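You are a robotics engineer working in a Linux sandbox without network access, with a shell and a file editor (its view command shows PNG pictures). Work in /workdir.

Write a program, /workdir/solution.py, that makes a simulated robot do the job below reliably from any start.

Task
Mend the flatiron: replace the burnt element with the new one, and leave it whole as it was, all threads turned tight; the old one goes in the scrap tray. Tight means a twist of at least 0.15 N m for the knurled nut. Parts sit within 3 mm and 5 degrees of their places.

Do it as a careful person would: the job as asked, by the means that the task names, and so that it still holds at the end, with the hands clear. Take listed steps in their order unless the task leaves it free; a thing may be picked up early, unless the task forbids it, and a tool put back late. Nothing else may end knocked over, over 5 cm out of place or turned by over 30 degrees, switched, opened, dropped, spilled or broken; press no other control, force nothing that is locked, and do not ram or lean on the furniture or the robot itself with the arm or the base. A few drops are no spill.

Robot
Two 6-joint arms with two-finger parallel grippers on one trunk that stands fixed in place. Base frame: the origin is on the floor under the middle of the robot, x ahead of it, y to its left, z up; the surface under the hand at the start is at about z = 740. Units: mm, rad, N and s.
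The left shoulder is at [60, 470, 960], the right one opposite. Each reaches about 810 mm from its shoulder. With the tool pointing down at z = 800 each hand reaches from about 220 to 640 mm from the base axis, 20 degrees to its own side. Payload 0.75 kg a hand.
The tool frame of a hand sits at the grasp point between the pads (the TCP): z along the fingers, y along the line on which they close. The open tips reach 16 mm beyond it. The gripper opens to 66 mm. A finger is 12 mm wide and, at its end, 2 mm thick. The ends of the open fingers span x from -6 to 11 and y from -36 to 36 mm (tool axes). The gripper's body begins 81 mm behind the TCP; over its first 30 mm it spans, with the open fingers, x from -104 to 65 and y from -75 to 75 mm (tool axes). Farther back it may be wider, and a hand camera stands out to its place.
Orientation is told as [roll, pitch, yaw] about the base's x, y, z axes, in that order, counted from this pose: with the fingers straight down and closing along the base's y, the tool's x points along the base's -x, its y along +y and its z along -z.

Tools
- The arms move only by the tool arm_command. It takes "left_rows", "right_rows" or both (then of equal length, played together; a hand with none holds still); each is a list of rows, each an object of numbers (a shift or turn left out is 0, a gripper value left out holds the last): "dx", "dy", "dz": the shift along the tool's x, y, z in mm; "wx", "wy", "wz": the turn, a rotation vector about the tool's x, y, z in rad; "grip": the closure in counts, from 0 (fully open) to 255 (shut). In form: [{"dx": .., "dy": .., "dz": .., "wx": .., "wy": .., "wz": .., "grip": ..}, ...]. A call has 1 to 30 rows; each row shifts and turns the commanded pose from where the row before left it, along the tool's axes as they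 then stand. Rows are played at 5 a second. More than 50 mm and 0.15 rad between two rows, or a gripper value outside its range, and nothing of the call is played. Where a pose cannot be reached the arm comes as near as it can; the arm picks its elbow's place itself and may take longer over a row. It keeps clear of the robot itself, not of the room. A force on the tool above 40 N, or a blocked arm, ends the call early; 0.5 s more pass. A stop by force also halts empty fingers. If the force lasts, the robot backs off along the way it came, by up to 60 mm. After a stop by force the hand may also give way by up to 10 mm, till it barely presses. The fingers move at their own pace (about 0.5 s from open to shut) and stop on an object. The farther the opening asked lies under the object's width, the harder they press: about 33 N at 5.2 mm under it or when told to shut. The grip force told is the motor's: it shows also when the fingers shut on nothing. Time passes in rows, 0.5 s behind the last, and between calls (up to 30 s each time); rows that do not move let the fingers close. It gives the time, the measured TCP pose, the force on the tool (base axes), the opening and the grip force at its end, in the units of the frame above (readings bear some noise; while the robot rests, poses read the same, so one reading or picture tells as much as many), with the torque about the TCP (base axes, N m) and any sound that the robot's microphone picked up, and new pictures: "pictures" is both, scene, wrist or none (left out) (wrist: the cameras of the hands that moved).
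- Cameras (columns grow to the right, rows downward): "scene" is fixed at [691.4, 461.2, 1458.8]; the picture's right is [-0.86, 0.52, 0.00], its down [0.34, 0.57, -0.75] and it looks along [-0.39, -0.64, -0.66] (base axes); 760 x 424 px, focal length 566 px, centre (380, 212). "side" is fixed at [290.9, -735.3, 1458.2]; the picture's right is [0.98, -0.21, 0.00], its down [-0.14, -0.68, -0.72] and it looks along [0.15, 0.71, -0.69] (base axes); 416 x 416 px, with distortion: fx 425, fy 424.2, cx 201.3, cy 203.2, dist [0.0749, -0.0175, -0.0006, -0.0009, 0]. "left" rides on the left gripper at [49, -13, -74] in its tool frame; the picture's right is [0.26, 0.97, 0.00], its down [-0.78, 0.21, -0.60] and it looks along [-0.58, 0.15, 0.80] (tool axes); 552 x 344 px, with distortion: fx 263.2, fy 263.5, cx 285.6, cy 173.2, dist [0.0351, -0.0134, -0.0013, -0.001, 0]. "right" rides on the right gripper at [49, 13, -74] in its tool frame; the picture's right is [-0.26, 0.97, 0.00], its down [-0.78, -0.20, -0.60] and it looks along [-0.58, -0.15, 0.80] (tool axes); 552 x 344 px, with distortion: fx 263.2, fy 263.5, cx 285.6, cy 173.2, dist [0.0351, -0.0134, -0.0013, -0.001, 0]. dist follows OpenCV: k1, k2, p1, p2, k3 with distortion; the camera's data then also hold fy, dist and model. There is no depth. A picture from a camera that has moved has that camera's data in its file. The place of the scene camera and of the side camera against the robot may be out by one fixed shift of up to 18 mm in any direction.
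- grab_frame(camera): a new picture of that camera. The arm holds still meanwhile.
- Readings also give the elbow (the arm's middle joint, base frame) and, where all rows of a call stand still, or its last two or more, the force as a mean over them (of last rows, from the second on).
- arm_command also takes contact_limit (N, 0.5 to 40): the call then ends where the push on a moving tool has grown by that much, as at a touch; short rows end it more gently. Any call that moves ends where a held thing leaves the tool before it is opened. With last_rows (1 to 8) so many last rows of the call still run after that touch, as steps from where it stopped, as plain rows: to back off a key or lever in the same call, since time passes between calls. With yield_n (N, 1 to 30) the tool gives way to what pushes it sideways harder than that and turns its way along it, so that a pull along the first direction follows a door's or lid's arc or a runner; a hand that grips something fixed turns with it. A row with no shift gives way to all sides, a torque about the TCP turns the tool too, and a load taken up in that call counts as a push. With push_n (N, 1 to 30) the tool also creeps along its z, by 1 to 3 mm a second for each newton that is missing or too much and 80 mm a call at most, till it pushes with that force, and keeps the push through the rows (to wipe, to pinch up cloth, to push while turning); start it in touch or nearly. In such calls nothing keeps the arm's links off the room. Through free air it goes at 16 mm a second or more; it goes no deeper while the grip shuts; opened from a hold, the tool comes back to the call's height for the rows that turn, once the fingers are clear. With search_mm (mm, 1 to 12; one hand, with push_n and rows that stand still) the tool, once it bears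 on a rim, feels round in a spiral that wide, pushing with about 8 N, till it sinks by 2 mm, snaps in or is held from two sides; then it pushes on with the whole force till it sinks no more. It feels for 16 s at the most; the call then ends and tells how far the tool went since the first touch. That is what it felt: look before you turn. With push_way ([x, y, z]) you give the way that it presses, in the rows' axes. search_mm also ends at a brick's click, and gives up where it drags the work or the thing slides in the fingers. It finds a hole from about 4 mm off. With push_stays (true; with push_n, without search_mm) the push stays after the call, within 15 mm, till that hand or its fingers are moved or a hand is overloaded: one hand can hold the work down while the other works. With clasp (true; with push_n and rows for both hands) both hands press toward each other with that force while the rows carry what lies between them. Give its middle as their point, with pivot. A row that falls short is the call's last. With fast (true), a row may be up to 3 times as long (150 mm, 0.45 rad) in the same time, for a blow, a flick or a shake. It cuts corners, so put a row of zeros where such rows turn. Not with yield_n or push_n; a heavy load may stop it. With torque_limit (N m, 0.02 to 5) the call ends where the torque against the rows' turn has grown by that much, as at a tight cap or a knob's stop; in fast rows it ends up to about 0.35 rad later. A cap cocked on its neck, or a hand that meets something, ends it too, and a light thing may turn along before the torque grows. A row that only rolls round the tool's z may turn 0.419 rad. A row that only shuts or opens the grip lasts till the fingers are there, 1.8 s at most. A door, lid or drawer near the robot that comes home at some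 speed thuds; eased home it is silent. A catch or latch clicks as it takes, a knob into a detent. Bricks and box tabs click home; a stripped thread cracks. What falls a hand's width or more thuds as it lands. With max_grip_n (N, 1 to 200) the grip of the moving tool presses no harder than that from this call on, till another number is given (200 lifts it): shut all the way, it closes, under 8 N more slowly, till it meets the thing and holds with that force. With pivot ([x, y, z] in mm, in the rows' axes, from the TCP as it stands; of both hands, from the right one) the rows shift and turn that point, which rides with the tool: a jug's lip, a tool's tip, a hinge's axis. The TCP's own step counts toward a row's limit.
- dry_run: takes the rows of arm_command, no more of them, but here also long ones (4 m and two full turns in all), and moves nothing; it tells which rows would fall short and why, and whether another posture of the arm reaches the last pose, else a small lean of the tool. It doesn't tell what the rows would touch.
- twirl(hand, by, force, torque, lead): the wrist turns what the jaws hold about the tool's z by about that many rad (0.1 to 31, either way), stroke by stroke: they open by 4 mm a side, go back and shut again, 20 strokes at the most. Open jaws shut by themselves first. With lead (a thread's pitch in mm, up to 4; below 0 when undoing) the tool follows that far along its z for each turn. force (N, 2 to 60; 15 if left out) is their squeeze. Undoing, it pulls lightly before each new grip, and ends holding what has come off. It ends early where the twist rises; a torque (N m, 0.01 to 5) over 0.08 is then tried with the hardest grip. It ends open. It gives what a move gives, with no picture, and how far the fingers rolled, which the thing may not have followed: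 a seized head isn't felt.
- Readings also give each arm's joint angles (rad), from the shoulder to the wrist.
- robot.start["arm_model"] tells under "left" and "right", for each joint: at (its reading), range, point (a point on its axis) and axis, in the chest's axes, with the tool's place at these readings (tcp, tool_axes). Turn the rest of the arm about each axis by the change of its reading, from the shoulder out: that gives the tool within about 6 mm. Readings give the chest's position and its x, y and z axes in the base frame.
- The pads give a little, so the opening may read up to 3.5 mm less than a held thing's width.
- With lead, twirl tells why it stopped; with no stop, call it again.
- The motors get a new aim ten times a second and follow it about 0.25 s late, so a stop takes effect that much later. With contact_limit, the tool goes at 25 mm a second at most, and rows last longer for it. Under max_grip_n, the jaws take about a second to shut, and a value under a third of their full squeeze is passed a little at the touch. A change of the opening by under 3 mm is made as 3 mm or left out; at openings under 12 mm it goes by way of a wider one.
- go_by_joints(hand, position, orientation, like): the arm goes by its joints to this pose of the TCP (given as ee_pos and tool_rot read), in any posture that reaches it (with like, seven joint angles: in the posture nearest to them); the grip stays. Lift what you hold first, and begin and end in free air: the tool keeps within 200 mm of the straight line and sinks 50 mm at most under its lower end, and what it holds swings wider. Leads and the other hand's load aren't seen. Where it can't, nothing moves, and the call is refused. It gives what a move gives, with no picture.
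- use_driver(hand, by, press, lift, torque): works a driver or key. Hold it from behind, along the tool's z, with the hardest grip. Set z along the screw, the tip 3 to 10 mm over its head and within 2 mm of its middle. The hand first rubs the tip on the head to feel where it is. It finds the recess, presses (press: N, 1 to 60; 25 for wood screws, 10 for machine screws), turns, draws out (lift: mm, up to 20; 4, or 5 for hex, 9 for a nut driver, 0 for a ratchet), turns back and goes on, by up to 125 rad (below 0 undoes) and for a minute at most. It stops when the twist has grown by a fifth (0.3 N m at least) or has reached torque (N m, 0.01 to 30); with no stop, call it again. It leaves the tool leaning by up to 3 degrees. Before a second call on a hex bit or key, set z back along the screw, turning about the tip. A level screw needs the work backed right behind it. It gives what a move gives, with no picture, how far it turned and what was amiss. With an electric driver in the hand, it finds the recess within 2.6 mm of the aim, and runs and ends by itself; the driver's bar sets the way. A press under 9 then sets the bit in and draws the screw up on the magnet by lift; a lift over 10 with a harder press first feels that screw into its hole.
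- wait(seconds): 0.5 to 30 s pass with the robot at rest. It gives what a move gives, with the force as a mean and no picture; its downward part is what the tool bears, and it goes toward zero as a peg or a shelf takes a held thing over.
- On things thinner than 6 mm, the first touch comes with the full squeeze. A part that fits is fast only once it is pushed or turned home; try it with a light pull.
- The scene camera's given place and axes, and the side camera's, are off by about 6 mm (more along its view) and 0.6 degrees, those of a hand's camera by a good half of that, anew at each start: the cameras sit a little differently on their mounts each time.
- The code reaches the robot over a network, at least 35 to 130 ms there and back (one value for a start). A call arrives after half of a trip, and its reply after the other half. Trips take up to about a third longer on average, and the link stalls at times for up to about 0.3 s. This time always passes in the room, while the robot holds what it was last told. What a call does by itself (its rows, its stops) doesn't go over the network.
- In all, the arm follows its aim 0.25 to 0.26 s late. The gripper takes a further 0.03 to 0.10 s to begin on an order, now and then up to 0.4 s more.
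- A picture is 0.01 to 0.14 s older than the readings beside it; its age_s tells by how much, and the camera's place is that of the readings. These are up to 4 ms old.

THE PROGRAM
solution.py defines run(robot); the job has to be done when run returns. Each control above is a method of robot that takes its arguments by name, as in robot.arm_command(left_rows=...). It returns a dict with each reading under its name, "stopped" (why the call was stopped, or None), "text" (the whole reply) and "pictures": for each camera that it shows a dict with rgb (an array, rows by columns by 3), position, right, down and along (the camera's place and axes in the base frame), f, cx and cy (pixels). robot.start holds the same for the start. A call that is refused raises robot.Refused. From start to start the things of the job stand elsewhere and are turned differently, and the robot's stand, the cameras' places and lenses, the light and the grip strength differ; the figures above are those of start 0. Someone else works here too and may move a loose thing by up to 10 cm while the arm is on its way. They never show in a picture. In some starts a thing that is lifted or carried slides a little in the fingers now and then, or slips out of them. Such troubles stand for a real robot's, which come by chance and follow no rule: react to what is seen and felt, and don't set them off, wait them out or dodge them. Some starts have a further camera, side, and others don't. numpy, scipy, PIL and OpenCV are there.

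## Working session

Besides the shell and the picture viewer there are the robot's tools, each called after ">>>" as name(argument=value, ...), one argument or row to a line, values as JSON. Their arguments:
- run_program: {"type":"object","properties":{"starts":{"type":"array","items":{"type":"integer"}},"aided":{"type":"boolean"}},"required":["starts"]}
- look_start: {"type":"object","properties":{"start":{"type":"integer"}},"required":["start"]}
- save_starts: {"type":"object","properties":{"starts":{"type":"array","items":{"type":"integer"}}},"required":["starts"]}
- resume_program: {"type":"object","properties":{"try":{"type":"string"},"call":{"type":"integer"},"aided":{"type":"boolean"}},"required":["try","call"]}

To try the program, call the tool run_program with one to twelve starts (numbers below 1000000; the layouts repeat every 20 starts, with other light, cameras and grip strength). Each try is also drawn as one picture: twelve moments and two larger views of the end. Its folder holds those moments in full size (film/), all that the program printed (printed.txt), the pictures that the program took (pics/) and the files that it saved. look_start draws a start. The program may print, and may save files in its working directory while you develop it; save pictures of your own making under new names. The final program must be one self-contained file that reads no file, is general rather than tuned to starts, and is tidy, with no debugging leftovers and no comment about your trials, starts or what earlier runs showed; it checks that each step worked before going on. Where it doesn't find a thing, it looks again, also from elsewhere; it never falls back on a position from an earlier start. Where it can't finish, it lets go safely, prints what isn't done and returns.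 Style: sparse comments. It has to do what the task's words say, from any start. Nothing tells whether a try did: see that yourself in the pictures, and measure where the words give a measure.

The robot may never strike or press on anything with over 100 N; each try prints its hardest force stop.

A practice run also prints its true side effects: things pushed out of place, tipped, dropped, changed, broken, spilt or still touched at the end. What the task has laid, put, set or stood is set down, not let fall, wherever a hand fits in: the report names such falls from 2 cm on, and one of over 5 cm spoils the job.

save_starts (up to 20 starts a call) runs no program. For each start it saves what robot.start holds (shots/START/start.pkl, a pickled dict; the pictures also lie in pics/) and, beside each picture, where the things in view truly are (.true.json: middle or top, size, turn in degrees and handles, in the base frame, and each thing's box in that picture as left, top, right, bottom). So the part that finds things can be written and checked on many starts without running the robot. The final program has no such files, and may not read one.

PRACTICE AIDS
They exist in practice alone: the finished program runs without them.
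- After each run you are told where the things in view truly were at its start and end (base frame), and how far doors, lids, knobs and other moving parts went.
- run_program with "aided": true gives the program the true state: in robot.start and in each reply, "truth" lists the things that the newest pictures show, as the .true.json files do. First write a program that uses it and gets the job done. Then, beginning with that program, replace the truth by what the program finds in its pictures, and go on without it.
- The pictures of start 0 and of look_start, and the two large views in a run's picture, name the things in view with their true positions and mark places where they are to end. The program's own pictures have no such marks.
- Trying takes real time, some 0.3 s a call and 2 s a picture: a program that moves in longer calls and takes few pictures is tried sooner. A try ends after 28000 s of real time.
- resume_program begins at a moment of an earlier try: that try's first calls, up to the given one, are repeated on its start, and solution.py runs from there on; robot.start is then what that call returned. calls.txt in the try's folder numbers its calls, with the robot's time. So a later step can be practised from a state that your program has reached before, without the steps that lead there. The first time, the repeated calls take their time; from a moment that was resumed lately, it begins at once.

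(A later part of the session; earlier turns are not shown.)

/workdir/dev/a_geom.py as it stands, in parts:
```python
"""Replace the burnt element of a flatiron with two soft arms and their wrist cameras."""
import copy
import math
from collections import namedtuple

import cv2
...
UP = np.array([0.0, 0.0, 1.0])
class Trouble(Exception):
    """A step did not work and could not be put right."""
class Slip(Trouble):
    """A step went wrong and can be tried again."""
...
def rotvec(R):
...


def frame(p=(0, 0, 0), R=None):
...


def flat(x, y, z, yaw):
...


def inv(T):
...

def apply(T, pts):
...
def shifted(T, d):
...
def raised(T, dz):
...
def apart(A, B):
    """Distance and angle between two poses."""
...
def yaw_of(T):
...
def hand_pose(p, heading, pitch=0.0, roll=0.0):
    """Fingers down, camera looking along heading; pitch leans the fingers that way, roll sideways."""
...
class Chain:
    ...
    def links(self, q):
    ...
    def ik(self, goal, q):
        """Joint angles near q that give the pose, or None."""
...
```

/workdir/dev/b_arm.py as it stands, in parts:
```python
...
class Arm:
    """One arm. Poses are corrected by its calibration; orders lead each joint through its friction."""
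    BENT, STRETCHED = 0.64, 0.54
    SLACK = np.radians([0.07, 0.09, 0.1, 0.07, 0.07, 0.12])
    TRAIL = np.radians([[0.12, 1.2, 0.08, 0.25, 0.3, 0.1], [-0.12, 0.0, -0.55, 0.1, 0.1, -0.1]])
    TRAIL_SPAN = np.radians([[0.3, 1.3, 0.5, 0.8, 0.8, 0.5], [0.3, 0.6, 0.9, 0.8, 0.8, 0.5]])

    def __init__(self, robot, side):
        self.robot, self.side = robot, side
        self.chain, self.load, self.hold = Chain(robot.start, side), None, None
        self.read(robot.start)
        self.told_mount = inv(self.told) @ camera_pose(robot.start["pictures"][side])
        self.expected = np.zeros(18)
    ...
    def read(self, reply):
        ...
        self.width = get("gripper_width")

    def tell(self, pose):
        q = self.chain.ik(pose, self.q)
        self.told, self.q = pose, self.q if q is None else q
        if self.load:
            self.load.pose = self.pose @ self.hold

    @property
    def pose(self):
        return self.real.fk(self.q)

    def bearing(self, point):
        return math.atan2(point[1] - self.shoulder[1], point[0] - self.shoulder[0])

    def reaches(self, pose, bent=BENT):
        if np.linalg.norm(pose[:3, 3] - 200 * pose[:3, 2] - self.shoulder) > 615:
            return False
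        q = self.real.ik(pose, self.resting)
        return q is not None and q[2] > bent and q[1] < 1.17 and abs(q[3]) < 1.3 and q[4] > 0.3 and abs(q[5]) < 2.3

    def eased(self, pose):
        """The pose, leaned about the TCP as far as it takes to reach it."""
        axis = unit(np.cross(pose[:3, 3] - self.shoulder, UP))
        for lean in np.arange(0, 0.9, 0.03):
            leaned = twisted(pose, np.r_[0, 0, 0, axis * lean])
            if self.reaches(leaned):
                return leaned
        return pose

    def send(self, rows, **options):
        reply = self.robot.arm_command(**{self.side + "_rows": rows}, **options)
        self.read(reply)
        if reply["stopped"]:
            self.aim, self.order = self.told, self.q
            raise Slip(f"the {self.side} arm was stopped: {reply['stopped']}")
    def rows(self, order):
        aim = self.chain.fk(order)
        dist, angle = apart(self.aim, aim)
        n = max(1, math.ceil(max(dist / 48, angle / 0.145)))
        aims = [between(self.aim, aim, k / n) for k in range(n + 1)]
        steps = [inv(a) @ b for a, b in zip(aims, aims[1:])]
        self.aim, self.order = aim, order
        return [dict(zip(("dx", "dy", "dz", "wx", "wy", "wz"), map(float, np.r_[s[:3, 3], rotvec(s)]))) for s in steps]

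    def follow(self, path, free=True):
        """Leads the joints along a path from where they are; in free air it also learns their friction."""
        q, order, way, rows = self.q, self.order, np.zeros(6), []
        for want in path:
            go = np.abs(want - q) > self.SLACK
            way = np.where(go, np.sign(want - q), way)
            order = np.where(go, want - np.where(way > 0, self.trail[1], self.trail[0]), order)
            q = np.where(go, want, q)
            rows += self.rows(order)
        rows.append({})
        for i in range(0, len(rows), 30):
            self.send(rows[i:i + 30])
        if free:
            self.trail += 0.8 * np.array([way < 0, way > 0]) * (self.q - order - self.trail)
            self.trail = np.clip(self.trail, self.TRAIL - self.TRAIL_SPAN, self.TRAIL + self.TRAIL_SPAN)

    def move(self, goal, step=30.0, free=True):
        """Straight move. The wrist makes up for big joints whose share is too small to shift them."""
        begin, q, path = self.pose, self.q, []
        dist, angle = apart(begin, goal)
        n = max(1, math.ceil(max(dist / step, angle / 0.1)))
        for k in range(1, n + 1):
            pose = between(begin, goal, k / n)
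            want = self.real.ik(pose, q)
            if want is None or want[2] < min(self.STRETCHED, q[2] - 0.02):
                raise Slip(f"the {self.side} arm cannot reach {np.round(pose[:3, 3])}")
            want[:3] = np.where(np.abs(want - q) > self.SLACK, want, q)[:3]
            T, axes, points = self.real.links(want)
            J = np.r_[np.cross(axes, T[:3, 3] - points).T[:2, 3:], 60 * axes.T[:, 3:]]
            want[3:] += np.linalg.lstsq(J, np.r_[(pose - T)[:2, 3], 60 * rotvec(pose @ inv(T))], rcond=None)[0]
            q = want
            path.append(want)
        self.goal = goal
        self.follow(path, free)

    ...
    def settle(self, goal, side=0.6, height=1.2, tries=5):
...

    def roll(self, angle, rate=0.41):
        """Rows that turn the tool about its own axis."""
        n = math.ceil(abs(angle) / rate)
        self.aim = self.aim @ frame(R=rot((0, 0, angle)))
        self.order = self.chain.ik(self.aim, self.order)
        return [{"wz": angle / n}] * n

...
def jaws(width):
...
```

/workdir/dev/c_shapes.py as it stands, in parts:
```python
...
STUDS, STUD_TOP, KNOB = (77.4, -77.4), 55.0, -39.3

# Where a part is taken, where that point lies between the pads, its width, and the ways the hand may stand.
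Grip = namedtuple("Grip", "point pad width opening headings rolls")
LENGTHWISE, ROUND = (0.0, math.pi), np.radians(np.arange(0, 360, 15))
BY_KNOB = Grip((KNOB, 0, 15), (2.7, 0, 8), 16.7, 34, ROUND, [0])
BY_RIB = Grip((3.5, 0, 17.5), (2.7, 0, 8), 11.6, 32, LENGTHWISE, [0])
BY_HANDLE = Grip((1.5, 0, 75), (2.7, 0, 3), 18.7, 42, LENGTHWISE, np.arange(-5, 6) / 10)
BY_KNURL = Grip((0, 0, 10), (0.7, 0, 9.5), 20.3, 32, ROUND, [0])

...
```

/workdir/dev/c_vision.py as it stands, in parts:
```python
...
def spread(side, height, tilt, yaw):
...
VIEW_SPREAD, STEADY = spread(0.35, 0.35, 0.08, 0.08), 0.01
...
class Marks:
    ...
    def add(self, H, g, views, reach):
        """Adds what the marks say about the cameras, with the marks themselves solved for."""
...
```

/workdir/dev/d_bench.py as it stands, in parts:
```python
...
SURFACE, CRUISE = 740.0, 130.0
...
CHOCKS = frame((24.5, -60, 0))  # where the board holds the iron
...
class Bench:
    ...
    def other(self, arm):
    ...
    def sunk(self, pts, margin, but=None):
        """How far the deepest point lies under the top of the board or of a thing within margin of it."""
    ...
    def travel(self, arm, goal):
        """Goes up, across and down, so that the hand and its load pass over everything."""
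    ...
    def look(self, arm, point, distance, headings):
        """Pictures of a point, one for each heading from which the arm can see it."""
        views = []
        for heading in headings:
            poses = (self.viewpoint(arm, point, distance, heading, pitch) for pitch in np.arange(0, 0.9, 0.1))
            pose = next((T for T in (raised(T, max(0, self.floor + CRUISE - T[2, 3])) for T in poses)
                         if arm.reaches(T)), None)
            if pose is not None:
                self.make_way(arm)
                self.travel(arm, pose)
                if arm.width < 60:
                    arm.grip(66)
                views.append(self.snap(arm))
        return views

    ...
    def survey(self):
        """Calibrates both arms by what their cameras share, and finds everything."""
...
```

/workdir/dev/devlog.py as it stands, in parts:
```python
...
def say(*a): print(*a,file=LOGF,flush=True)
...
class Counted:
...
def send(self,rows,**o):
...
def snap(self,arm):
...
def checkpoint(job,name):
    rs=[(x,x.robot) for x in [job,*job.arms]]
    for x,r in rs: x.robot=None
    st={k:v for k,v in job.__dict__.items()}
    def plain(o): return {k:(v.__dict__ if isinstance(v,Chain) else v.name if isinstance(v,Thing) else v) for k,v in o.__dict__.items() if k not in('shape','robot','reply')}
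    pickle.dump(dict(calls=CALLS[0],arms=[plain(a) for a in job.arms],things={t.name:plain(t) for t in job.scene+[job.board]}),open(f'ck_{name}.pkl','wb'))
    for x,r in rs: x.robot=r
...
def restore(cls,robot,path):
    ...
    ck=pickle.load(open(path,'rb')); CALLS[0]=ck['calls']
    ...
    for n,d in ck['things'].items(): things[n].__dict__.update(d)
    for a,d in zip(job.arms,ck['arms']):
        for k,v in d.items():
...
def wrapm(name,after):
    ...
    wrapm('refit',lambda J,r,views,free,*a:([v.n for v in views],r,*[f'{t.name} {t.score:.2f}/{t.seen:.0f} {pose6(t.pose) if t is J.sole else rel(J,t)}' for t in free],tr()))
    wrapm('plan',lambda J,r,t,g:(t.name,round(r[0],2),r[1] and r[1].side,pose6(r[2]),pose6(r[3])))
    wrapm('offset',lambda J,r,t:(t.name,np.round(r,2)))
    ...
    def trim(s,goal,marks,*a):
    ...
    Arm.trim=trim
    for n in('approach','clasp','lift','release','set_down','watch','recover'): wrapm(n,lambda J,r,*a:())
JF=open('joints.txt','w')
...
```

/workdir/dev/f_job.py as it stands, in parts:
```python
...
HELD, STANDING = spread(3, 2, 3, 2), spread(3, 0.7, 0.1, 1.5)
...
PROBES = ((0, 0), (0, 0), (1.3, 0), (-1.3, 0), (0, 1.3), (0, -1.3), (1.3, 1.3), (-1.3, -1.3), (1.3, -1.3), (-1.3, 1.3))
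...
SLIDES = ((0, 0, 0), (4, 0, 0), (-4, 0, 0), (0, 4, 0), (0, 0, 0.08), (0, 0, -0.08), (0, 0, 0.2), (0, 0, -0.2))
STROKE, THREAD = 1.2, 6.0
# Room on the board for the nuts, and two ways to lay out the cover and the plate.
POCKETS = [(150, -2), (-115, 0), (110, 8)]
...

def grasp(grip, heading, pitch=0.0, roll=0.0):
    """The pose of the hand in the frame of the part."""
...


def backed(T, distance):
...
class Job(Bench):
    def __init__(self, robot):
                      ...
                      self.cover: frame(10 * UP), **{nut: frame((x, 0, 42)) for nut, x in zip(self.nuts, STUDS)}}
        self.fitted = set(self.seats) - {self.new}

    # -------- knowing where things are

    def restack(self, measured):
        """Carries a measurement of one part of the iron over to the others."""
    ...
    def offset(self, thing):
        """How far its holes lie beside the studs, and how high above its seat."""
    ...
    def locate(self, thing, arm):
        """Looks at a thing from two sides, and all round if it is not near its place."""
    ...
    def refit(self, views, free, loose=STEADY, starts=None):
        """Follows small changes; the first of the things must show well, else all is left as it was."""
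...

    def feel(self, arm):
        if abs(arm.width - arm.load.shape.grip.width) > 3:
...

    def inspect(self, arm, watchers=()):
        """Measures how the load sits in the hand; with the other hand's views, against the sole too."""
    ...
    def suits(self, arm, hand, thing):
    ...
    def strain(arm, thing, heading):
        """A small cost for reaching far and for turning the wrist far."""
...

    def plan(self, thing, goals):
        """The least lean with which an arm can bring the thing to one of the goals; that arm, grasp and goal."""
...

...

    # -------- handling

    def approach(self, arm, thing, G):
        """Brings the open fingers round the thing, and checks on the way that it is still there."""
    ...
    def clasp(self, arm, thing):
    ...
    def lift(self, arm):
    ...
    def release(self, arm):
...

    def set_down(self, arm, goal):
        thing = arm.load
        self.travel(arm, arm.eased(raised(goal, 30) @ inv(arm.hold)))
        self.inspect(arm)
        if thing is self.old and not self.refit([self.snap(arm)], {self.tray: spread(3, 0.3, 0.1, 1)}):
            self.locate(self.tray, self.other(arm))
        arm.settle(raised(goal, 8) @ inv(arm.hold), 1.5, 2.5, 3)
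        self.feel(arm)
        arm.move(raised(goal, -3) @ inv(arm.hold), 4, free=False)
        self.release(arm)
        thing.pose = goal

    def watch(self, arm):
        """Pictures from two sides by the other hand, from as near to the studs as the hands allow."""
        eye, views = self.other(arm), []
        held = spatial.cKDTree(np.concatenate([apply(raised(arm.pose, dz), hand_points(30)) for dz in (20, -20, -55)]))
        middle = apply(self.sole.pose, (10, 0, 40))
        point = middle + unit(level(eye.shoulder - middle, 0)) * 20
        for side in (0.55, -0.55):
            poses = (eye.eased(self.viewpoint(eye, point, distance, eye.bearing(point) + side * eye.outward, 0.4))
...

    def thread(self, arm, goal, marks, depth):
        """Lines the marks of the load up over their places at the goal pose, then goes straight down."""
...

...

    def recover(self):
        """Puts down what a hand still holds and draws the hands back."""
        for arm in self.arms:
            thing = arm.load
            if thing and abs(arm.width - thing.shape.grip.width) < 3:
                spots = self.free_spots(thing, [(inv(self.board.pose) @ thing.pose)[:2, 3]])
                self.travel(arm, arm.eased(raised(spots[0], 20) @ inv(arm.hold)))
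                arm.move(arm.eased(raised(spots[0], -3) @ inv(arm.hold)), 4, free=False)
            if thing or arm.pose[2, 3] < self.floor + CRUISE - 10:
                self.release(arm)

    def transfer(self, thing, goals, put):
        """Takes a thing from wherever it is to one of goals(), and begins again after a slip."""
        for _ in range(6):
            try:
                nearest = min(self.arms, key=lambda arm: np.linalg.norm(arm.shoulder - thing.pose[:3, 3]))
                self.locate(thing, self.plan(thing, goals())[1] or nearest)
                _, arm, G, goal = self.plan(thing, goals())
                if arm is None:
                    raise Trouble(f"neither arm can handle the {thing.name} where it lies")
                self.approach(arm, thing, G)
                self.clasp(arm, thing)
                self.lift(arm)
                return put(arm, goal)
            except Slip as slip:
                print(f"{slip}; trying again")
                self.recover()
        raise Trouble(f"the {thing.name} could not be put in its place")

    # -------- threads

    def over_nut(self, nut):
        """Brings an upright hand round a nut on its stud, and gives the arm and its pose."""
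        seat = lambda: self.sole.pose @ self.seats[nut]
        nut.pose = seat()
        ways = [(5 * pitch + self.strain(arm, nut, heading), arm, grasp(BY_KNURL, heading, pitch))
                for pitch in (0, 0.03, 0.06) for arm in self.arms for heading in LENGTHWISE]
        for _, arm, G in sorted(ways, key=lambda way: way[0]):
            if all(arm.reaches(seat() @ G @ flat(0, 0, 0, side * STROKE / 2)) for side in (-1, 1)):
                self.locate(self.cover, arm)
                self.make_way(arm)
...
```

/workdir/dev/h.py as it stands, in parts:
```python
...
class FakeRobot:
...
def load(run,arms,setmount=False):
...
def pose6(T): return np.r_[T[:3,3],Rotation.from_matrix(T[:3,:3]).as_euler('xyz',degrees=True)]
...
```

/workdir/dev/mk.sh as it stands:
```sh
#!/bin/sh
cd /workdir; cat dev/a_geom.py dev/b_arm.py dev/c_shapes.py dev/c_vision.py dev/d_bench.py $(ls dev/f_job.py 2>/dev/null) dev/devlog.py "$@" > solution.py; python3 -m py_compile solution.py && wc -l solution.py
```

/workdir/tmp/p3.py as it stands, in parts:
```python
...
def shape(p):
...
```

```bash
cd /workdir && cat > dev/e13.py <<'EOF'
def run(robot):
    J=restore(Job,Counted(robot),'/workdir/runs/019_start1/ck_plate.pkl'); L,R=J.arms
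    def step(A,d,n=1,tag=''):
        rows=[]; ok=True
        for k in range(n): rows+=A.rows(A.order+np.radians(d)/n)
        T,_,P=A.real.links(A.q); r=lambda p:np.hypot(*(p[:2]-A.shoulder[:2])); E=.843*r(P[2])+.925*r(P[4])+(.9 if A.load else .4)*r(T[:3,3]); q=A.q
        try:
            for i in range(0,len(rows),30): A.send(rows[i:i+30])
        except Slip as e: say('RES',str(e)[:110]); ok=False
        if tag: say('RES',A.side[0],tag,round(d[1],1),len(rows),'from q',np.degrees(q[1:3]).round(),'E',round(E),'rt',round(r(T[:3,3])),'lag',np.degrees(A.q-A.order)[[1,2,4]],A.force,A.pose[2,3].round())
        return ok
    j2=np.array([0,1.,0,0,0,0])
    def series(A,b,cases,rates):
        for r,pitch in cases:
            q=A.real.ik(hand_pose((60+r*math.cos(b),A.shoulder[1]+r*math.sin(b),860),b,pitch),A.q); q[5]=A.q[5]; q[3]=0
            for n in rates:
                step(A,np.degrees(q-A.order)-6*j2,16 if n==rates[0] else 4); step(A,np.degrees(q-A.order)+1.5*j2,4); step(A,-2.5*j2,3)
                if not step(A,-10*j2,n,'up'): break
    try:
        step(R,-12*j2,12)
        series(R,R.bearing(R.pose[:3,3])-.12,((620,.7),(650,.8),(680,.9),(560,0),(580,0)),(20,10,5,3))
        series(L,-.45,((560,0),(580,0),(590,0)),(5,3))
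    except Exception: say(traceback.format_exc()); print('failed')
EOF
dev/mk.sh dev/e13.py
```

```text
1385 solution.py
```

>>> resume_program(
  try="019_start1",
  call=378,
)

```text
start 1: the program ran to its end; ended at 829 s after 77 calls; force stops 1, the hardest at 40 N; side effects: ir plate is still touched; picture: runs/022_start1/film.png
truly, at the start (base frame, mm): new element middle [360.0, 206.0, 773.0], turned -90.0 degrees; iron cover middle [360.0, -38.0, 804.0], turned -90.0 degrees; knurled nut middle [360.0, -102.0, 802.0], turned -90.0 degrees; knurled nut middle [360.0, 53.0, 802.0], turned -90.0 degrees; scrap top [420.0, -243.0, 756.0], turned -90.0 degrees; sole plate middle [360.0, -39.0, 779.0], turned -90.0 degrees; iron repair board middle [420.0, 0.0, 751.0], turned -90.0 degrees; scrap tray middle [420.0, -243.0, 763.0], turned -90.0 degrees; thread cop middle [390.0, 375.0, 775.0], turned -90.0 degrees; binding tape roll middle [308.0, 375.0, 750.0], turned -90.0 degrees; wedge pusher middle [472.0, 375.0, 791.0], turned -90.0 degrees; coil drift middle [532.0, 375.0, 803.0], turned -90.0 degrees
truly, at the end (base frame, mm): new element middle [360.0, -38.0, 773.0], turned -90.0 degrees; pressure plate middle [523.0, -132.0, 838.0], turned -74.0 degrees; iron cover middle [474.0, 202.0, 794.0], turned -90.0 degrees; knurled nut middle [300.0, -142.0, 760.0], turned -135.0 degrees; knurled nut middle [297.0, 98.0, 760.0], turned 61.0 degrees; burnt element middle [424.0, -241.0, 767.0], turned 0.0 degrees; scrap top [420.0, -243.0, 756.0], turned -90.0 degrees; scrap tray middle [420.0, -243.0, 763.0], turned -90.0 degrees; iron repair board middle [420.0, 0.0, 751.0], turned -90.0 degrees; sole plate middle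 [360.0, -41.0, 779.0], turned -90.0 degrees; coil drift middle [532.0, 375.0, 803.0], turned -90.0 degrees; flatiron leaflet middle [713.0, 24.0, 873.0], turned -84.0 degrees; wedge pusher middle [472.0, 375.0, 791.0], turned -90.0 degrees; tool stand middle [502.0, 375.0, 754.0], turned -90.0 degrees; caddy leaflet middle [734.0, 470.0, 873.0], turned -90.0 degrees; thread cop middle [390.0, 375.0, 775.0], turned -90.0 degrees
```

```bash
cd /workdir && grep "RES\|Slip\|Error" runs/022_start1/log.txt | cut -c1-220
```

```text
RES r up -10.0 20 from q [38. 84.] E 1214 rt 617 lag [2.62 0.1  0.21] [ 5.8  4.7 -6.8] 949.0
RES r up -10.0 10 from q [38. 85.] E 1211 rt 615 lag [2.58 0.18 0.01] [ 6.7  4.9 -6.1] 949.0
RES r up -10.0 5 from q [38. 85.] E 1211 rt 615 lag [ 2.62  0.24 -0.04] [ 4.8  4.4 -6.4] 948.0
RES r up -10.0 3 from q [38. 85.] E 1210 rt 614 lag [ 2.22  0.54 -0.06] [ 6.1  4.8 -5.7] 951.0
RES r up -10.0 20 from q [42. 80.] E 1262 rt 644 lag [2.52 0.32 0.23] [ 6.9  4.1 -7.9] 952.0
RES r up -10.0 10 from q [42. 80.] E 1261 rt 644 lag [ 2.25  0.93 -0.18] [ 7.3  4.6 -6.4] 952.0
RES the right arm was stopped: stopped in row 5 (right hand): the arm was blocked; the commanded pose is now the m
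RES r up -10.0 5 from q [42. 81.] E 1258 rt 642 lag [0. 0. 0.] [ 1.3  0.  -4.4] 844.0
RES the right arm was stopped: stopped in row 11 (right hand): the arm was blocked; the commanded pose is now the 
RES r up -10.0 20 from q [46. 75.] E 1314 rt 674 lag [0. 0. 0.] [ 1.5 -0.2 -3. ] 839.0
RES r up -10.0 20 from q [47. 56.] E 1248 rt 557 lag [1.81 0.34 0.15] [ 3.9  3.6 -6.6] 947.0
RES r up -10.0 10 from q [47. 56.] E 1246 rt 556 lag [1.7  0.08 0.16] [ 6.7  5.5 -5. ] 950.0
RES r up -10.0 5 from q [47. 56.] E 1248 rt 557 lag [ 1.7  -0.05  0.2 ] [ 8.2  6.  -4.7] 951.0
RES the right arm was stopped: stopped in row 3 (right hand): the force on the tool passed its limit at 40 N (the 
RES r up -10.0 3 from q [48. 55.] E 1250 rt 557 lag [0. 0. 0.] [-4.6 -3.6 -4.5] 872.0
RES the right arm was stopped: stopped in row 11 (right hand): the arm was blocked; the commanded pose is now the 
RES r up -10.0 20 from q [54. 44.] E 1302 rt 579 lag [0. 0. 0.] [ 0.6  0.8 -4.4] 845.0
RES l up -10.0 5 from q [48. 54.] E 970 rt 559 lag [ 1.76 -0.36  0.39] [ 3.7 -1.3 -0.9] 952.0
RES l up -10.0 3 from q [48. 54.] E 969 rt 559 lag [ 1.5   0.02 -0.05] [ 6.2 -2.7  0.1] 953.0
RES l up -10.0 5 from q [54. 42.] E 1010 rt 579 lag [ 1.98 -0.4   0.57] [ 5.6 -2.7 -1. ] 953.0
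RES l up -10.0 3 from q [54. 42.] E 1011 rt 580 lag [ 1.67 -0.42  0.12] [ 9.2 -4.7  1.5] 957.0
RES l up -10.0 5 from q [57. 35.] E 1028 rt 590 lag [ 2.19 -0.74  0.56] [ 4.3 -2.4 -0.5] 955.0
RES l up -10.0 3 from q [58. 34.] E 1031 rt 589 lag [ 1.97 -0.47  0.16] [ 8.1 -3.5  1. ] 956.0
```

```bash
cd /workdir
python3 - <<'EOF'
import re
def sub(f,a,b):
    s=open(f).read(); assert s.count(a)==1,(f,a,s.count(a)); open(f,'w').write(s.replace(a,b))
f='dev/b_arm.py'
sub(f,'''    TRAIL = np.radians([[0.12, 1.2, 0.08''','''    GIVE = np.radians([0, 0.22, 0.6, 0.8, 0.6, 0])  # for each N m of a load
    STRENGTH = 12.35  # N m that the shoulder can still raise
    TRAIL = np.radians([[0.12, 1.4, 0.08''')
sub(f,'''    def reaches(self, pose, bent=BENT):
        if np.linalg.norm(pose[:3, 3] - 200 * pose[:3, 2] - self.shoulder) > 615:
            return False
        q = self.real.ik(pose, self.resting)
        return q is not None and q[2] > bent and q[1] < 1.17 and abs(q[3]) < 1.3 and q[4] > 0.3 and abs(q[5]) < 2.3
''','''    @property
    def weight(self):
        return self.load.shape.grip.weight if self.load else 0.0

    def moment(self, q, weight):
        """What the arm and a weight in its hand lay on the shoulder, in N m."""
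        tool, _, points = self.real.links(q)
        radii = np.linalg.norm((np.array([points[2], points[4], tool[:3, 3]]) - self.shoulder)[:, :2], axis=1)
        return radii @ (8.3, 9.1, 3.9 + weight) / 1000

    def sag(self, q):
        tool, axes, points = self.real.links(q)
        return -self.weight * np.cross(axes, tool[:3, 3] - points)[:, 2] / 1000 * self.GIVE

    def reaches(self, pose, bent=BENT):
        if np.linalg.norm(pose[:3, 3] - 200 * pose[:3, 2] - self.shoulder) > 615:
            return False
        q = self.real.ik(pose, self.resting)
        return q is not None and q[2] > bent and q[1] < 1.17 and abs(q[3]) < 1.3 and q[4] > 0.3 and abs(q[5]) < 2.3
''')
sub(f,'''        n = max(1, math.ceil(max(dist / 48, angle / 0.145)))
        aims''','''        rise = math.radians(np.clip((self.STRENGTH - self.moment(order, self.weight)) / 0.4, 0.5, 5))
        n = max(1, math.ceil(max(dist / 48, angle / 0.145, (self.order[1] - order[1]) / rise)))
        aims''')
sub(f,'''want - np.where(way > 0, self.trail[1], self.trail[0]), order)''','''want - self.sag(want) - np.where(way > 0, self.trail[1], self.trail[0]), order)''')
sub(f,'''(self.q - order - self.trail)''','''(self.q - order - self.sag(q) - self.trail)''')
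sub(f,'''    def move(self, goal, step=30.0, free=True):
        """Straight move. The wrist makes up for big joints whose share is too small to shift them."""''','''    def move(self, goal, step=30.0, free=True, stir=0.0):
        """Straight move. The wrist makes up for big joints whose share is too small to shift them, and with
        stir it leads the fingers round a spiral that grows to that radius."""''')
sub(f,'''            want[3:] += np.linalg.lstsq(J, np.r_[(pose - T)[:2, 3], 60 * rotvec(pose @ inv(T))], rcond=None)[0]''','''            aside = (pose - T)[:2, 3] + stir * k / n * (k < n) * np.array([math.cos(k), math.sin(k)])
            want[3:] += np.linalg.lstsq(J, np.r_[aside, 60 * rotvec(pose @ inv(T))], rcond=None)[0]''')
sub(f,'''    def roll(self, angle, rate=0.41):''','''    def relax(self):
        """Sets the orders midway in the joints' friction, so that the hand does not creep."""
        self.send(self.rows(self.q - self.trail.mean(0)))

    def roll(self, angle, rate=0.41):''')
f='dev/c_shapes.py'
sub(f,'''# Where a part is taken, where that point lies between the pads, its width, and the ways the hand may stand.
Grip = namedtuple("Grip", "point pad width opening headings rolls")''','''# Where a part is taken, where that point lies between the pads, its width and weight, and how the hand may stand.
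Grip = namedtuple("Grip", "point pad width opening weight headings rolls")''')
sub(f,"16.7, 34, ROUND","16.7, 34, 0.3, ROUND")
sub(f,"11.6, 32, LENGTHWISE","11.6, 32, 4.9, LENGTHWISE")
sub(f,"18.7, 42, LENGTHWISE","18.7, 42, 2.5, LENGTHWISE")
sub(f,"20.3, 32, ROUND","20.3, 32, 0.2, ROUND")
sub('dev/d_bench.py','''                if arm.width < 60:
                    arm.grip(66)''','''                if arm.width < 60 and not arm.load:
                    arm.grip(66)''')
f='dev/f_job.py'
s=open(f).read()
a=s.index('    def plan(self'); b=s.index('    # -------- handling')
s=s[:a]+'''    def burden(self, arm, hand, thing):
        """A cost that grows steeply as the shoulder nears its strength; infinite where the hand cannot be."""
        if not self.suits(arm, hand, thing):
            return math.inf
        return 3 * max(0, arm.moment(arm.real.ik(hand, arm.resting), thing.shape.grip.weight) + 1.1 - arm.STRENGTH)

    def plan(self, thing, goals):
        """The easiest way to bring the thing to one of the goals: its cost, arm, grasp and goal."""
        grip, best = thing.shape.grip, (math.inf, None, None, None)
        ways = [(math.hypot(pitch, roll) + 0.1 * abs(math.sin(heading)) + self.strain(arm, thing, heading),
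                 arm, heading, pitch, roll) for arm in self.arms
                for heading in grip.headings for pitch in np.arange(0, 1, 0.07) for roll in grip.rolls]
        for lean, arm, *way in sorted(ways, key=lambda way: way[0]):
            G = grasp(grip, *way)
            here = self.burden(arm, thing.pose @ G, thing) if lean < best[0] else math.inf
            for goal in goals if lean + here < best[0] else ():
                cost = lean + max(here, self.burden(arm, goal @ G, thing))
                if cost < best[0]:
                    best = cost, arm, G, goal
        return best

    def bays(self, thing, wishes, holder=None):
        """For each wished place on the board, the nearest one that is free."""
        shifts = sorted(((x, y) for x in range(-150, 151, 6) for y in range(-150, 151, 6)), key=np.linalg.norm)

        def free(T):
            pts = apply(T, thing.shape.footprint + UP)
            return ((np.abs(apply(inv(self.board.pose), pts)[:, :2]) < (306, 146)).all()
                    and self.sunk(pts, 9, thing) < 0
                    and (holder is None or self.suits(holder, T @ inv(holder.hold), thing)))
        spots = [next(filter(free, (self.board.pose @ flat(x + dx, y + dy, 0, yaw) for dx, dy in shifts)), None)
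                 for x, y, yaw in wishes]
        return [T for T in spots if T is not None]

    def tray_bays(self):
        middle = flat(*self.tray.pose[:2, 3], self.floor + 4, yaw_of(self.tray.pose))
        return [middle @ flat(0, 0, 0, yaw) @ frame((-10, 0, 0)) for yaw in LENGTHWISE]

    def share_lane(self):
        """Places for the cover and the plate beside the iron, shared out as is easiest for the arms."""
        def cost(lane):
            trial = copy.deepcopy(self, {id(self.arms): self.arms, id(self.robot): self.robot})
            first, _, _, trial.cover.pose = trial.plan(trial.cover, trial.bays(trial.cover, lane[0]))
            return first + min(trial.plan(trial.plate, trial.bays(trial.plate, lane[1]))[0], 2 * TOO_HARD)
        return min(LANES, key=cost)

'''+s[b:]
a=s.index('# Room on the board'); b=s.index('def grasp(')
s=s[:a]+'''# Room on the board (x, y, yaw) for the nuts, and two ways to lay out the cover and the plate.
POCKETS = [(150, -108, 0), (-112, -14, 0)]
LANES = [([(-198, 74, 0)], [(45, 68, 0), (70, 60, -0.45), (96, 46, -0.85)]),
         ([(30, 74, 0)], [(-208, 68, 0)])]
TOO_HARD = 3.0


'''+s[b:]
open(f,'w').write(s)
EOF
cat > tmp/plan.py <<'EOF'
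exec(open('/workdir/dev/h.py').read())
for c in [(420,-100),(420,0),(520,0),(420,50),(470,0),(520,-100),(470,-50),(520,50),(470,-100)]:
    t0=time.time(); J=Job(FakeRobot(1)); Y=-math.pi/2
    J.board.pose=flat(*c,752,Y); B=J.board.pose; J.sole.pose=B@CHOCKS; J.tray.pose=B@flat(241,0,0,math.pi/2); J.new.pose=B@frame((-215,-60,10)); J.restack(J.sole)
    def do(t,goals):
        l,a,G,g=J.plan(t,goals); print('  ',t.name,round(l,2),a and a.side,a and pose6(G)[3:].round(),a and pose6(inv(B)@g)[[0,1,5]].round(),a and np.array([a.moment(a.real.ik(T@G,a.resting),t.shape.grip.weight) for T in (t.pose,g)]))
        if a: t.pose=g; J.fitted.discard(t)
    print(c)
    for n in J.nuts:
        _,a,G,_=J.plan(n,[n.pose]); a.hold=inv(G); n.pose=J.bays(n,POCKETS,a)[0]; J.fitted.discard(n); print('  ',a.side,pose6(inv(B)@n.pose)[:2],end='')
    print(); ln=J.share_lane()
    do(J.cover,J.bays(J.cover,ln[0]))
    hard=J.plan(J.plate,J.bays(J.plate,ln[1]))[0]; print('   lane cost',round(hard,2)); hard=hard>TOO_HARD
    do(J.plate,J.tray_bays() if hard else J.bays(J.plate,ln[1]))
    do(J.old,J.bays(J.old,ln[1]) if hard else J.tray_bays())
    for t in (J.new,J.plate): do(t,[J.sole.pose@J.seats[t]])
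    if hard: do(J.old,J.tray_bays())
    print(round(time.time()-t0))
EOF
python3 tmp/plan.py
```

```text
(420, -100)
   right [ 150. -108.]   right [ 126. -126.]
   cover 0.87 left [169.  44. 180.] [-198.   74.    0.] [11.24  9.74]
   lane cost 0.05
   pressure plate 0.05 right [180.   0.  -0.] [ 90.  46. -49.] [10.01 10.84]
   burnt element 0.05 right [180.   0.  -0.] [241.  10. -90.] [8.51 7.49]
   new element 0.34 left [180.  16. 180.] [ 24. -60.   0.] [ 7.05 10.39]
   pressure plate 0.05 right [180.   0.  -0.] [ 24. -60.   0.] [10.84 10.01]
5
(420, 0)
   right [ 150. -108.]   left [-112.  -14.]
   cover 0.13 left [180.   4. 180.] [-198.   74.    0.] [11.19  9.85]
   lane cost 0.48
   pressure plate 0.48 right [180.  24.  -0.] [ 90.  46. -49.] [10.89 11.12]
   burnt element 0.06 right [180.   0.  -0.] [241.  10. -90.] [9.98 8.2 ]
   new element 0.05 left [180.   0. 180.] [ 24. -60.   0.] [6.38 9.53]
   pressure plate 0.48 right [180.  24.  -0.] [ 24. -60.   0.] [11.12 10.89]
6
(520, 0)
   right [ 150. -108.]   left [-112.  -14.]
   cover 0.59 left [163.  24. 180.] [-198.   74.    0.] [11.15 10.55]
   lane cost 4.01
   pressure plate 3.21 right [180.  36.  -0.] [241.  10. -90.] [12.09 10.17]
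   burnt element 0.49 right [180.  24.  -0.] [ 90.  46. -49.] [10.17 10.67]
   new element 0.2 left [180.   8. 180.] [ 24. -60.   0.] [ 7.72 10.32]
   pressure plate 3.2 right [180.  36.  -0.] [ 24. -60.   0.] [10.17 12.09]
   burnt element 0.49 right [180.  24.  -0.] [241.  10. -90.] [10.67  8.79]
9
(420, 50)
   right [ 150. -108.]   left [ 120. -126.]
   cover 0.46 left [169.  20. 180.] [30. 74.  0.] [ 9.36 11.24]
   lane cost 0.39
   pressure plate 0.39 left [180.  16. 180.] [-208.   68.    0.] [11.27 10.27]
   burnt element 0.23 right [180.   8. -15.] [241. -10.  90.] [10.37  7.45]
   new element 0.05 left [180.   0. 180.] [ 24. -60.   0.] [5.9 8.8]
   pressure plate 0.39 left [180.  16. 180.] [ 24. -60.   0.] [10.27 11.27]
5
(470, 0)
   right [ 150. -108.]   left [-112.  -14.]
   cover 0.35 left [174.  12. 180.] [-198.   74.    0.] [11.27 10.32]
   lane cost 1.79
   pressure plate 1.79 right [180.  32.  -0.] [ 90.  46. -49.] [11.39 11.64]
   burnt element 0.13 right [180.   4.  -0.] [241.  10. -90.] [10.32  8.8 ]
   new element 0.06 left [180.   0. 180.] [ 24. -60.   0.] [ 7.12 10.05]
   pressure plate 1.78 right [180.  32.  -0.] [ 24. -60.   0.] [11.64 11.39]
7
(520, -100)
   right [ 150. -108.]   right [ 126. -126.]
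   cover 3.39 left [163.  52. 180.] [-198.   74.    0.] [12.03 11.16]
   lane cost 0.91
   pressure plate 0.91 right [180.  32.  -0.] [ 90.  46. -49.] [10.8  11.35]
   burnt element 0.06 right [180.   0.  -0.] [241.  10. -90.] [9.7 9.2]
   new element 0.65 left [-180.   32. -165.] [ 24. -60.   0.] [ 7.86 10.64]
   pressure plate 0.91 right [180.  32.  -0.] [ 24. -60.   0.] [11.35 10.8 ]
10
(470, -50)
   right [ 150. -108.]   left [-112.  -14.]
   cover 0.66 left [163.  28. 180.] [-198.   74.    0.] [11.25 10.06]
   lane cost 0.55
   pressure plate 0.55 right [180.  28.  -0.] [ 90.  46. -49.] [10.71 11.12]
   burnt element 0.06 right [180.   0.  -0.] [241.  10. -90.] [9.76 8.62]
   new element 0.24 left [ 180.    8. -150.] [ 24. -60.   0.] [ 7.29 10.39]
   pressure plate 0.55 right [180.  28.  -0.] [ 24. -60.   0.] [11.12 10.71]
9
(520, 50)
   right [ 150. -108.]   left [-112.  -14.]
   cover 0.28 left [169.   4. 180.] [-198.   74.    0.] [11.23 10.72]
   lane cost 5.69
   pressure plate 5.3 right [180.  40.  -0.] [241.  10. -90.] [12.76 10.67]
   burnt element 0.7 right [180.  36.  -0.] [ 90.  46. -49.] [10.48 10.72]
   new element 0.06 left [180.   0. 180.] [ 25. -60.   0.] [7.51 9.96]
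   pressure plate 5.29 right [180.  40.  -0.] [ 25. -60.   0.] [10.67 12.76]
   burnt element 0.7 right [180.  36.  -0.] [241.  10. -90.] [10.72  8.87]
9
(470, -100)
   right [ 150. -108.]   right [ 126. -126.]
   cover 2.0 left [169.  52. 180.] [-198.   74.    0.] [11.58 10.51]
   lane cost 0.27
   pressure plate 0.27 right [180.  12.  -0.] [ 90.  46. -49.] [10.38 11.19]
   burnt element 0.06 right [180.   0.  -0.] [241.  10. -90.] [9.08 8.34]
   new element 0.45 left [ 180.   20. -150.] [ 24. -60.   0.] [ 7.34 10.55]
   pressure plate 0.27 right [180.  12.  -0.] [ 24. -60.   0.] [11.19 10.38]
7
```

```bash
cd /workdir && python3 - <<'EOF'
def sub(f,a,b):
    s=open(f).read(); assert s.count(a)==1,(f,a,s.count(a)); open(f,'w').write(s.replace(a,b))
def span(f,a,b,new):
    s=open(f).read(); i=s.index(a); j=s.index(b,i) if b else len(s); open(f,'w').write(s[:i]+new+s[j:])
f='dev/f_job.py'
sub(f,"POCKETS = [(150, -108, 0), (-112, -14, 0)]","POCKETS = [(156, -96, 0), (-112, -14, 0), (116, -122, 0)]")
sub(f,"STROKE, THREAD = 1.2, 6.0","STROKE, THREAD, TIGHT = 1.2, 6.0, 0.25")
sub(f,'''        self.fitted = set(self.seats) - {self.new}
''','''        self.fitted = set(self.seats) - {self.new}
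        self.undone = {nut: 0.0 for nut in self.nuts}  # in turns, of 1 mm each
        self.screwed = set(self.nuts)
        self.lane = LANES[0]
''')
span(f,"    def bays(self","    # -------- handling",'''    def bays(self, thing, wishes, holder=None):
        """For each wished place on the board the nearest free one; those that had to shift least come first."""
        def free(T):
            pts = apply(T, thing.shape.footprint + UP)
            return ((np.abs(apply(inv(self.board.pose), pts)[:, :2]) < (306, 146)).all()
                    and self.sunk(pts, 9, thing) < 0
                    and (holder is None or self.suits(holder, T @ inv(holder.hold), thing)))
        spots = {}
        for dx, dy in sorted(itertools.product(range(-150, 151, 6), repeat=2), key=np.linalg.norm):
            for k, (x, y, yaw) in enumerate(wishes):
                T = self.board.pose @ flat(x + dx, y + dy, 0, yaw)
                if k not in spots and free(T):
                    spots[k] = T
            if len(spots) == len(wishes) or (spots and math.hypot(dx, dy) > 40):
                break
        return list(spots.values())

    def tray_bays(self):
        middle = flat(*self.tray.pose[:2, 3], self.floor + 4, yaw_of(self.tray.pose))
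        return [middle @ flat(0, 0, 0, yaw) @ frame((-10, 0, 0)) for yaw in LENGTHWISE]

    def in_tray(self, pose):
        return (np.abs((inv(self.tray.pose) @ pose)[:2, 3]) < (60, 30)).all()

    def plate_bays(self):
        """Beside the iron, unless the heavy plate can be lifted again only from the tray."""
        lane, tray = self.bays(self.plate, self.lane[1]), self.tray_bays()
        return tray if self.plan(self.plate, lane)[0] > max(TOO_HARD, self.plan(self.plate, tray)[0]) else lane

    def share_lane(self):
        """Shares out the room beside the iron between cover and plate, as is easiest for the arms."""
        def cost(lane):
            trial = copy.deepcopy(self, {id(self.arms): self.arms, id(self.robot): self.robot})
            first, _, _, trial.cover.pose = trial.plan(trial.cover, trial.bays(trial.cover, lane[0]))
            trial.lane = lane
            return first + trial.plan(trial.plate, trial.plate_bays())[0]
        self.lane = min(LANES, key=cost)

''')
span(f,"    def set_down(self","    def watch(self",'''    def set_down(self, arm, goal):
        thing = arm.load
        self.travel(arm, arm.eased(raised(goal, 35) @ inv(arm.hold)))
        self.inspect(arm)
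        if self.in_tray(goal):
            if not self.refit([self.snap(arm)], {self.tray: spread(3, 0.3, 0.1, 1)}):
                self.locate(self.tray, arm)
            goal = min(self.tray_bays(), key=lambda T: apart(T, goal)[1])
            self.travel(arm, arm.eased(raised(goal, 35) @ inv(arm.hold)))
        arm.settle(raised(goal, 9) @ inv(arm.hold), 1.5, 2.5, 3)
        self.feel(arm)
        arm.move(raised(goal, -4) @ inv(arm.hold), 4, free=False)
        self.feel(arm)
        if thing.pose[2, 3] > goal[2, 3] + 6:
            raise Slip(f"something lies under the {thing.name}")
        self.release(arm)
        thing.pose = goal

''')
span(f,"    def thread(self","    def recover(self",'''    def thread(self, arm, goal, marks):
        """Lines the load's holes up over the tips of the studs, which they meet at goal, and feels them in."""
        over = raised(goal, 5) @ inv(arm.hold)
        arm.settle(over, 1.2, 2.2, 3)
        arm.trim(over, apply(arm.hold, marks))
        low = raised(arm.pose, goal[2, 3] - 6.5 - arm.load.pose[2, 3])
        for step, stir in ((2, 0), (0.25, 2.5)):
            arm.move(low, step, False, stir)
            if arm.load.pose[2, 3] < goal[2, 3] - 3.5:
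                return True
        return False

    def seat(self, arm, goal):
        """Lowers a part over both studs, watched by the other hand."""
        thing, eye = arm.load, self.other(arm)
        foot, sleeve = self.seats[thing][2, 3], 8 * (thing is self.cover)
        place = lambda z, probe=(0, 0): self.sole.pose @ frame((*probe, z))
        self.travel(arm, place(STUD_TOP + 12) @ inv(arm.hold))
        for probe in PROBES:
            self.inspect(arm, self.watch(arm))
            if self.thread(arm, place(STUD_TOP - sleeve, probe), [(x, 0, sleeve) for x in STUDS]):
                arm.move(raised(arm.pose, -7), 3, free=False)
                self.inspect(arm, [self.snap(eye)])
                side, height = self.offset(thing)
                if side < 2.5 and foot + height < STUD_TOP - sleeve - 5:
                    break
            arm.move(raised(arm.pose, place(STUD_TOP + 10)[2, 3] - thing.pose[2, 3]), 5)
        else:
            raise Trouble(f"the {thing.name} will not go over the studs")
        arm.move(place(foot - 4) @ inv(arm.hold), 5, free=False)
        self.release(arm)
        thing.pose = place(foot)
        views = [self.snap(arm), self.snap(eye)]
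        seen = self.refit(views, {thing: spread(2, 4, 2, 1), self.sole: STANDING}, (STEADY, 3))
        side, height = self.offset(thing)
        if not seen or side > 2.5 or height > 3:
            raise Slip(f"the {thing.name} does not lie on its seat")
        self.fitted.add(thing)
        self.restack(self.sole)

    def put_on(self, arm, goal):
        """Sets a nut over the tip of its stud."""
        nut, seat = arm.load, inv(self.sole.pose) @ goal
        place = lambda z, probe=(0, 0): self.sole.pose @ shifted(seat, (*probe, z - seat[2, 3]))
        for probe in PROBES:
            self.travel(arm, place(STUD_TOP + 30) @ inv(arm.hold))
            self.inspect(arm)
            self.check_iron(arm)
            arm.move(place(STUD_TOP + 12, probe) @ inv(arm.hold), 6)
            if self.thread(arm, place(STUD_TOP, probe), [(0, 0, 0)]):
                arm.move(raised(arm.pose, -4), 2, free=False)
                self.feel(arm)
                self.release(arm)
                self.fitted.add(nut)
                self.undone[nut] = THREAD
                return
        raise Trouble(f"the {nut.name} will not go over its stud")

''')
sub(f,'''    def feel(self, arm):''','''    def check_iron(self, arm):
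        if not self.refit([self.snap(arm)], {self.cover: STANDING}):
            self.locate(self.cover, arm)
            raise Slip("the iron has moved")
        self.restack(self.cover)

    def feel(self, arm):''')
span(f,"    def recover(self",None,'''    def recover(self):
        """Puts down what a hand still holds and draws the hands back."""
        for arm in self.arms:
            thing = arm.load
            if thing and abs(arm.width - thing.shape.grip.width) < 3 and thing not in self.screwed:
                here = inv(self.board.pose) @ thing.pose
                for spot in self.bays(thing, [(*here[:2, 3], yaw_of(here)), (0, 68, 0)])[:1]:
                    self.travel(arm, arm.eased(raised(spot, 20) @ inv(arm.hold)))
                    arm.move(arm.eased(raised(spot, -4) @ inv(arm.hold)), 4, free=False)
            if thing or arm.pose[2, 3] < self.floor + CRUISE - 10:
                self.release(arm)

    def transfer(self, thing, goals, put):
        """Takes a thing from wherever it is to one of goals()."""
        nearest = min(self.arms, key=lambda arm: np.linalg.norm(arm.shoulder - thing.pose[:3, 3]))
        self.locate(thing, self.plan(thing, goals())[1] or nearest)
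        _, arm, G, goal = self.plan(thing, goals())
        if arm is None:
            raise Trouble(f"neither arm can handle the {thing.name} where it lies")
        self.approach(arm, thing, G)
        self.clasp(arm, thing)
        self.lift(arm)
        put(arm, goal)

    # -------- threads

    def nut_place(self, nut):
        return raised(self.sole.pose @ self.seats[nut], np.clip(self.undone[nut], 0, THREAD))

    def over_nut(self, nut):
        """Brings an upright hand round a nut on its stud, and gives the arm and its grasp."""
        nut.pose = self.nut_place(nut)
        ways = [(5 * pitch + self.strain(arm, nut, heading), arm, grasp(BY_KNURL, heading, pitch))
                for pitch in (0, 0.03, 0.06) for arm in self.arms for heading in LENGTHWISE]
        for _, arm, G in sorted(ways, key=lambda way: way[0]):
            if all(arm.reaches(nut.pose @ G @ flat(0, 0, 0, side * STROKE / 2)) for side in (-1, 1)):
                self.locate(self.cover, arm)
                self.travel(arm, backed(self.nut_place(nut) @ G, 45))
                arm.grip(BY_KNURL.opening)
                self.check_iron(arm)
                for distance in (22, 6):
                    arm.move(backed(self.nut_place(nut) @ G, distance), 8)
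                return arm, G
        raise Trouble(f"neither arm reaches the {nut.name}")

    def strokes(self, arm, nut, G, way, width):
        """Turns the nut by three and a half strokes, way 1 doing it up, and gives the twist that it ends with."""
        goal, rows = self.nut_place(nut) @ G, []
        miss = (arm.pose - goal)[:3, 3]
        if np.hypot(*miss[:2]) > 1.8 or abs(miss[2]) > 2.5:
            arm.grip(30)
            arm.settle(goal, 0.8, 1.3, 3)
            arm.relax()
        for back, turn in ((0.5, 1), (1, 1), (1, 1), (1, 0.5)):
            rows += [jaws(28)] + arm.roll(-way * back * STROKE) + [jaws(width)] + arm.roll(way * turn * STROKE)
        arm.send(rows)
        if abs(arm.width - BY_KNURL.width) > 2.5:
            raise Slip(f"the {nut.name} is not between the fingers")
        self.undone[nut] -= way * 3.5 * 0.85 * STROKE / math.tau
        return way * arm.torque[2]

    def comes_off(self, arm, nut):
        """Tries a light pull; a nut that is still on its thread is let go again."""
        nut.pose = self.nut_place(nut)
        self.clasp(arm, nut)
        low = arm.pose
        for height in (10, 13):
            arm.move(raised(low, height), 4, free=False)
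            if arm.force[2] < -8:
                break
            if arm.pose[2, 3] - low[2, 3] > 7.5:
                return True
        arm.move(low, 5, free=False)
        arm.load = None
        arm.grip(30)
        return False

    def unscrew(self, nut):
        """Undoes a nut till it comes off, and lays it aside."""
        if nut not in self.screwed:
            return self.transfer(nut, lambda: self.bays(nut, POCKETS), self.set_down)
        arm, G = self.over_nut(nut)
        for extra in range(1, 6):
            while self.undone[nut] < THREAD + extra - 0.5:
                self.strokes(arm, nut, G, -1, 14 if self.undone[nut] < 0.5 else 17)
            if self.comes_off(arm, nut):
                self.screwed.remove(nut)
                self.lift(arm)
                spots = self.bays(nut, POCKETS, arm)
                if not spots:
                    raise Slip(f"there is no room for the {nut.name} within reach")
                return self.set_down(arm, spots[0])
        raise Trouble(f"the {nut.name} does not come off")

    def screw(self, nut):
        """Puts a nut on its stud and turns it till it is tight."""
        if nut not in self.fitted:
            seat = lambda yaw: self.sole.pose @ self.seats[nut] @ flat(0, 0, 0, yaw)
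            self.transfer(nut, lambda: [seat(yaw) for yaw in ROUND[::3]], self.put_on)
        arm, G = self.over_nut(nut)
        while self.undone[nut] > -6:
            if self.strokes(arm, nut, G, 1, 17) > TIGHT:
                self.screwed.add(nut)
                self.undone[nut] = 0
                return self.release(arm)
        raise Trouble(f"the {nut.name} does not turn tight")

    # -------- the steps

    def find(self):
        views = self.survey()
        self.restack(self.cover)
        for thing in (self.new, self.tray):
            if thing.pose is None:
                self.locate(thing, self.arms[0])
        self.share_lane()

    def fit(self, part):
        self.transfer(part, lambda: [self.sole.pose @ self.seats[part]], self.seat)

    def scrap(self):
        """Puts the burnt element in the tray, or beside the iron while the plate lies in the tray."""
        taken = self.in_tray(self.plate.pose)
        if not self.in_tray(self.old.pose):
            self.transfer(self.old, (lambda: self.bays(self.old, self.lane[1])) if taken else self.tray_bays,
                          self.set_down)

    def stand_clear(self):
        for arm in self.arms:
            self.travel(arm, arm.rest)

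    def steps(self):
        return [("find the things", self.find),
                *((f"unscrew the {nut.name}", partial(self.unscrew, nut)) for nut in self.nuts),
                ("take off the cover",
                 partial(self.transfer, self.cover, lambda: self.bays(self.cover, self.lane[0]), self.set_down)),
                ("take off the pressure plate", partial(self.transfer, self.plate, self.plate_bays, self.set_down)),
                ("take out the burnt element", self.scrap),
                ("fit the new element", partial(self.fit, self.new)),
                ("put back the pressure plate", partial(self.fit, self.plate)),
                ("leave the burnt element in the scrap tray", self.scrap),
                ("put back the cover", partial(self.fit, self.cover)),
                *((f"tighten the {nut.name}", partial(self.screw, nut)) for nut in self.nuts),
                ("draw the hands back", self.stand_clear)]

    def persist(self, step):
        """Does a step, and begins it again after a slip."""
        for _ in range(7):
            try:
                return step()
            except Slip as slip:
                print(f"{slip}; trying again")
                with contextlib.suppress(Slip):
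                    self.recover()
        raise Trouble("a step went wrong again and again")
''')
sub('dev/a_geom.py','import copy\nimport math\nfrom collections import namedtuple\n','import contextlib\nimport copy\nimport itertools\nimport math\nfrom collections import namedtuple\nfrom functools import partial\n')
f='dev/devlog.py'
sub(f,"things={t.name:plain(t) for t in job.scene+[job.board]})","things={t.name:plain(t) for t in job.scene+[job.board]},job=dict(fitted=[t.name for t in job.fitted],screwed=[t.name for t in job.screwed],undone={t.name:v for t,v in job.undone.items()},lane=job.lane))")
sub(f,"    for a,d in zip(job.arms,ck['arms']):","    if 'job' in ck:\n        d=ck['job']; job.fitted={things[n] for n in d['fitted']}; job.screwed={things[n] for n in d['screwed']}; job.undone={things[n]:v for n,v in d['undone'].items()}; job.lane=d['lane']\n    for a,d in zip(job.arms,ck['arms']):")
sub(f,"    for n in('approach',","    wrapm('strokes',lambda J,r,a,n,*_:(round(r,2),'undone',round(J.undone[n],2),'lag6',np.degrees(a.q-a.order)[5].round(1),[(x['centre'],x.get('yaw')) for x in LAST[0].get('truth',[]) if x['name']=='knurled nut']))\n    wrapm('thread',lambda J,r,*a:(r,)); wrapm('comes_off',lambda J,r,*a:(r,))\n    for n in('approach',")
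sub(f,"lambda J,r,t,g:(t.name,round(r[0],2),r[1] and r[1].side,pose6(r[2]),pose6(r[3]))","lambda J,r,t,g:(t.name,round(r[0],2),r[1] and r[1].side,r[1] and pose6(r[2])[3:].round(),r[1] and pose6(r[3])[[0,1,2,5]].round())")
EOF
cat >> dev/devlog.py <<'EOF'
def play(J,first=0,last=99):
    try:
        for k,(text,step) in enumerate(J.steps()):
            if first<=k<=last:
                say('==== step',k,text); J.persist(step); checkpoint(J,str(k))
        print('done')
    except Exception as e: say(traceback.format_exc()); print('failed at',k,text,repr(e))
EOF
cat > dev/e14.py <<'EOF'
def run(robot):
    J=restore(Job,Counted(robot),'/workdir/runs/018_start1/ck_new.pkl'); J.fitted={J.new}; J.screwed=set()
    play(J,7)
EOF
dev/mk.sh dev/e14.py
```

```text
1543 solution.py
```

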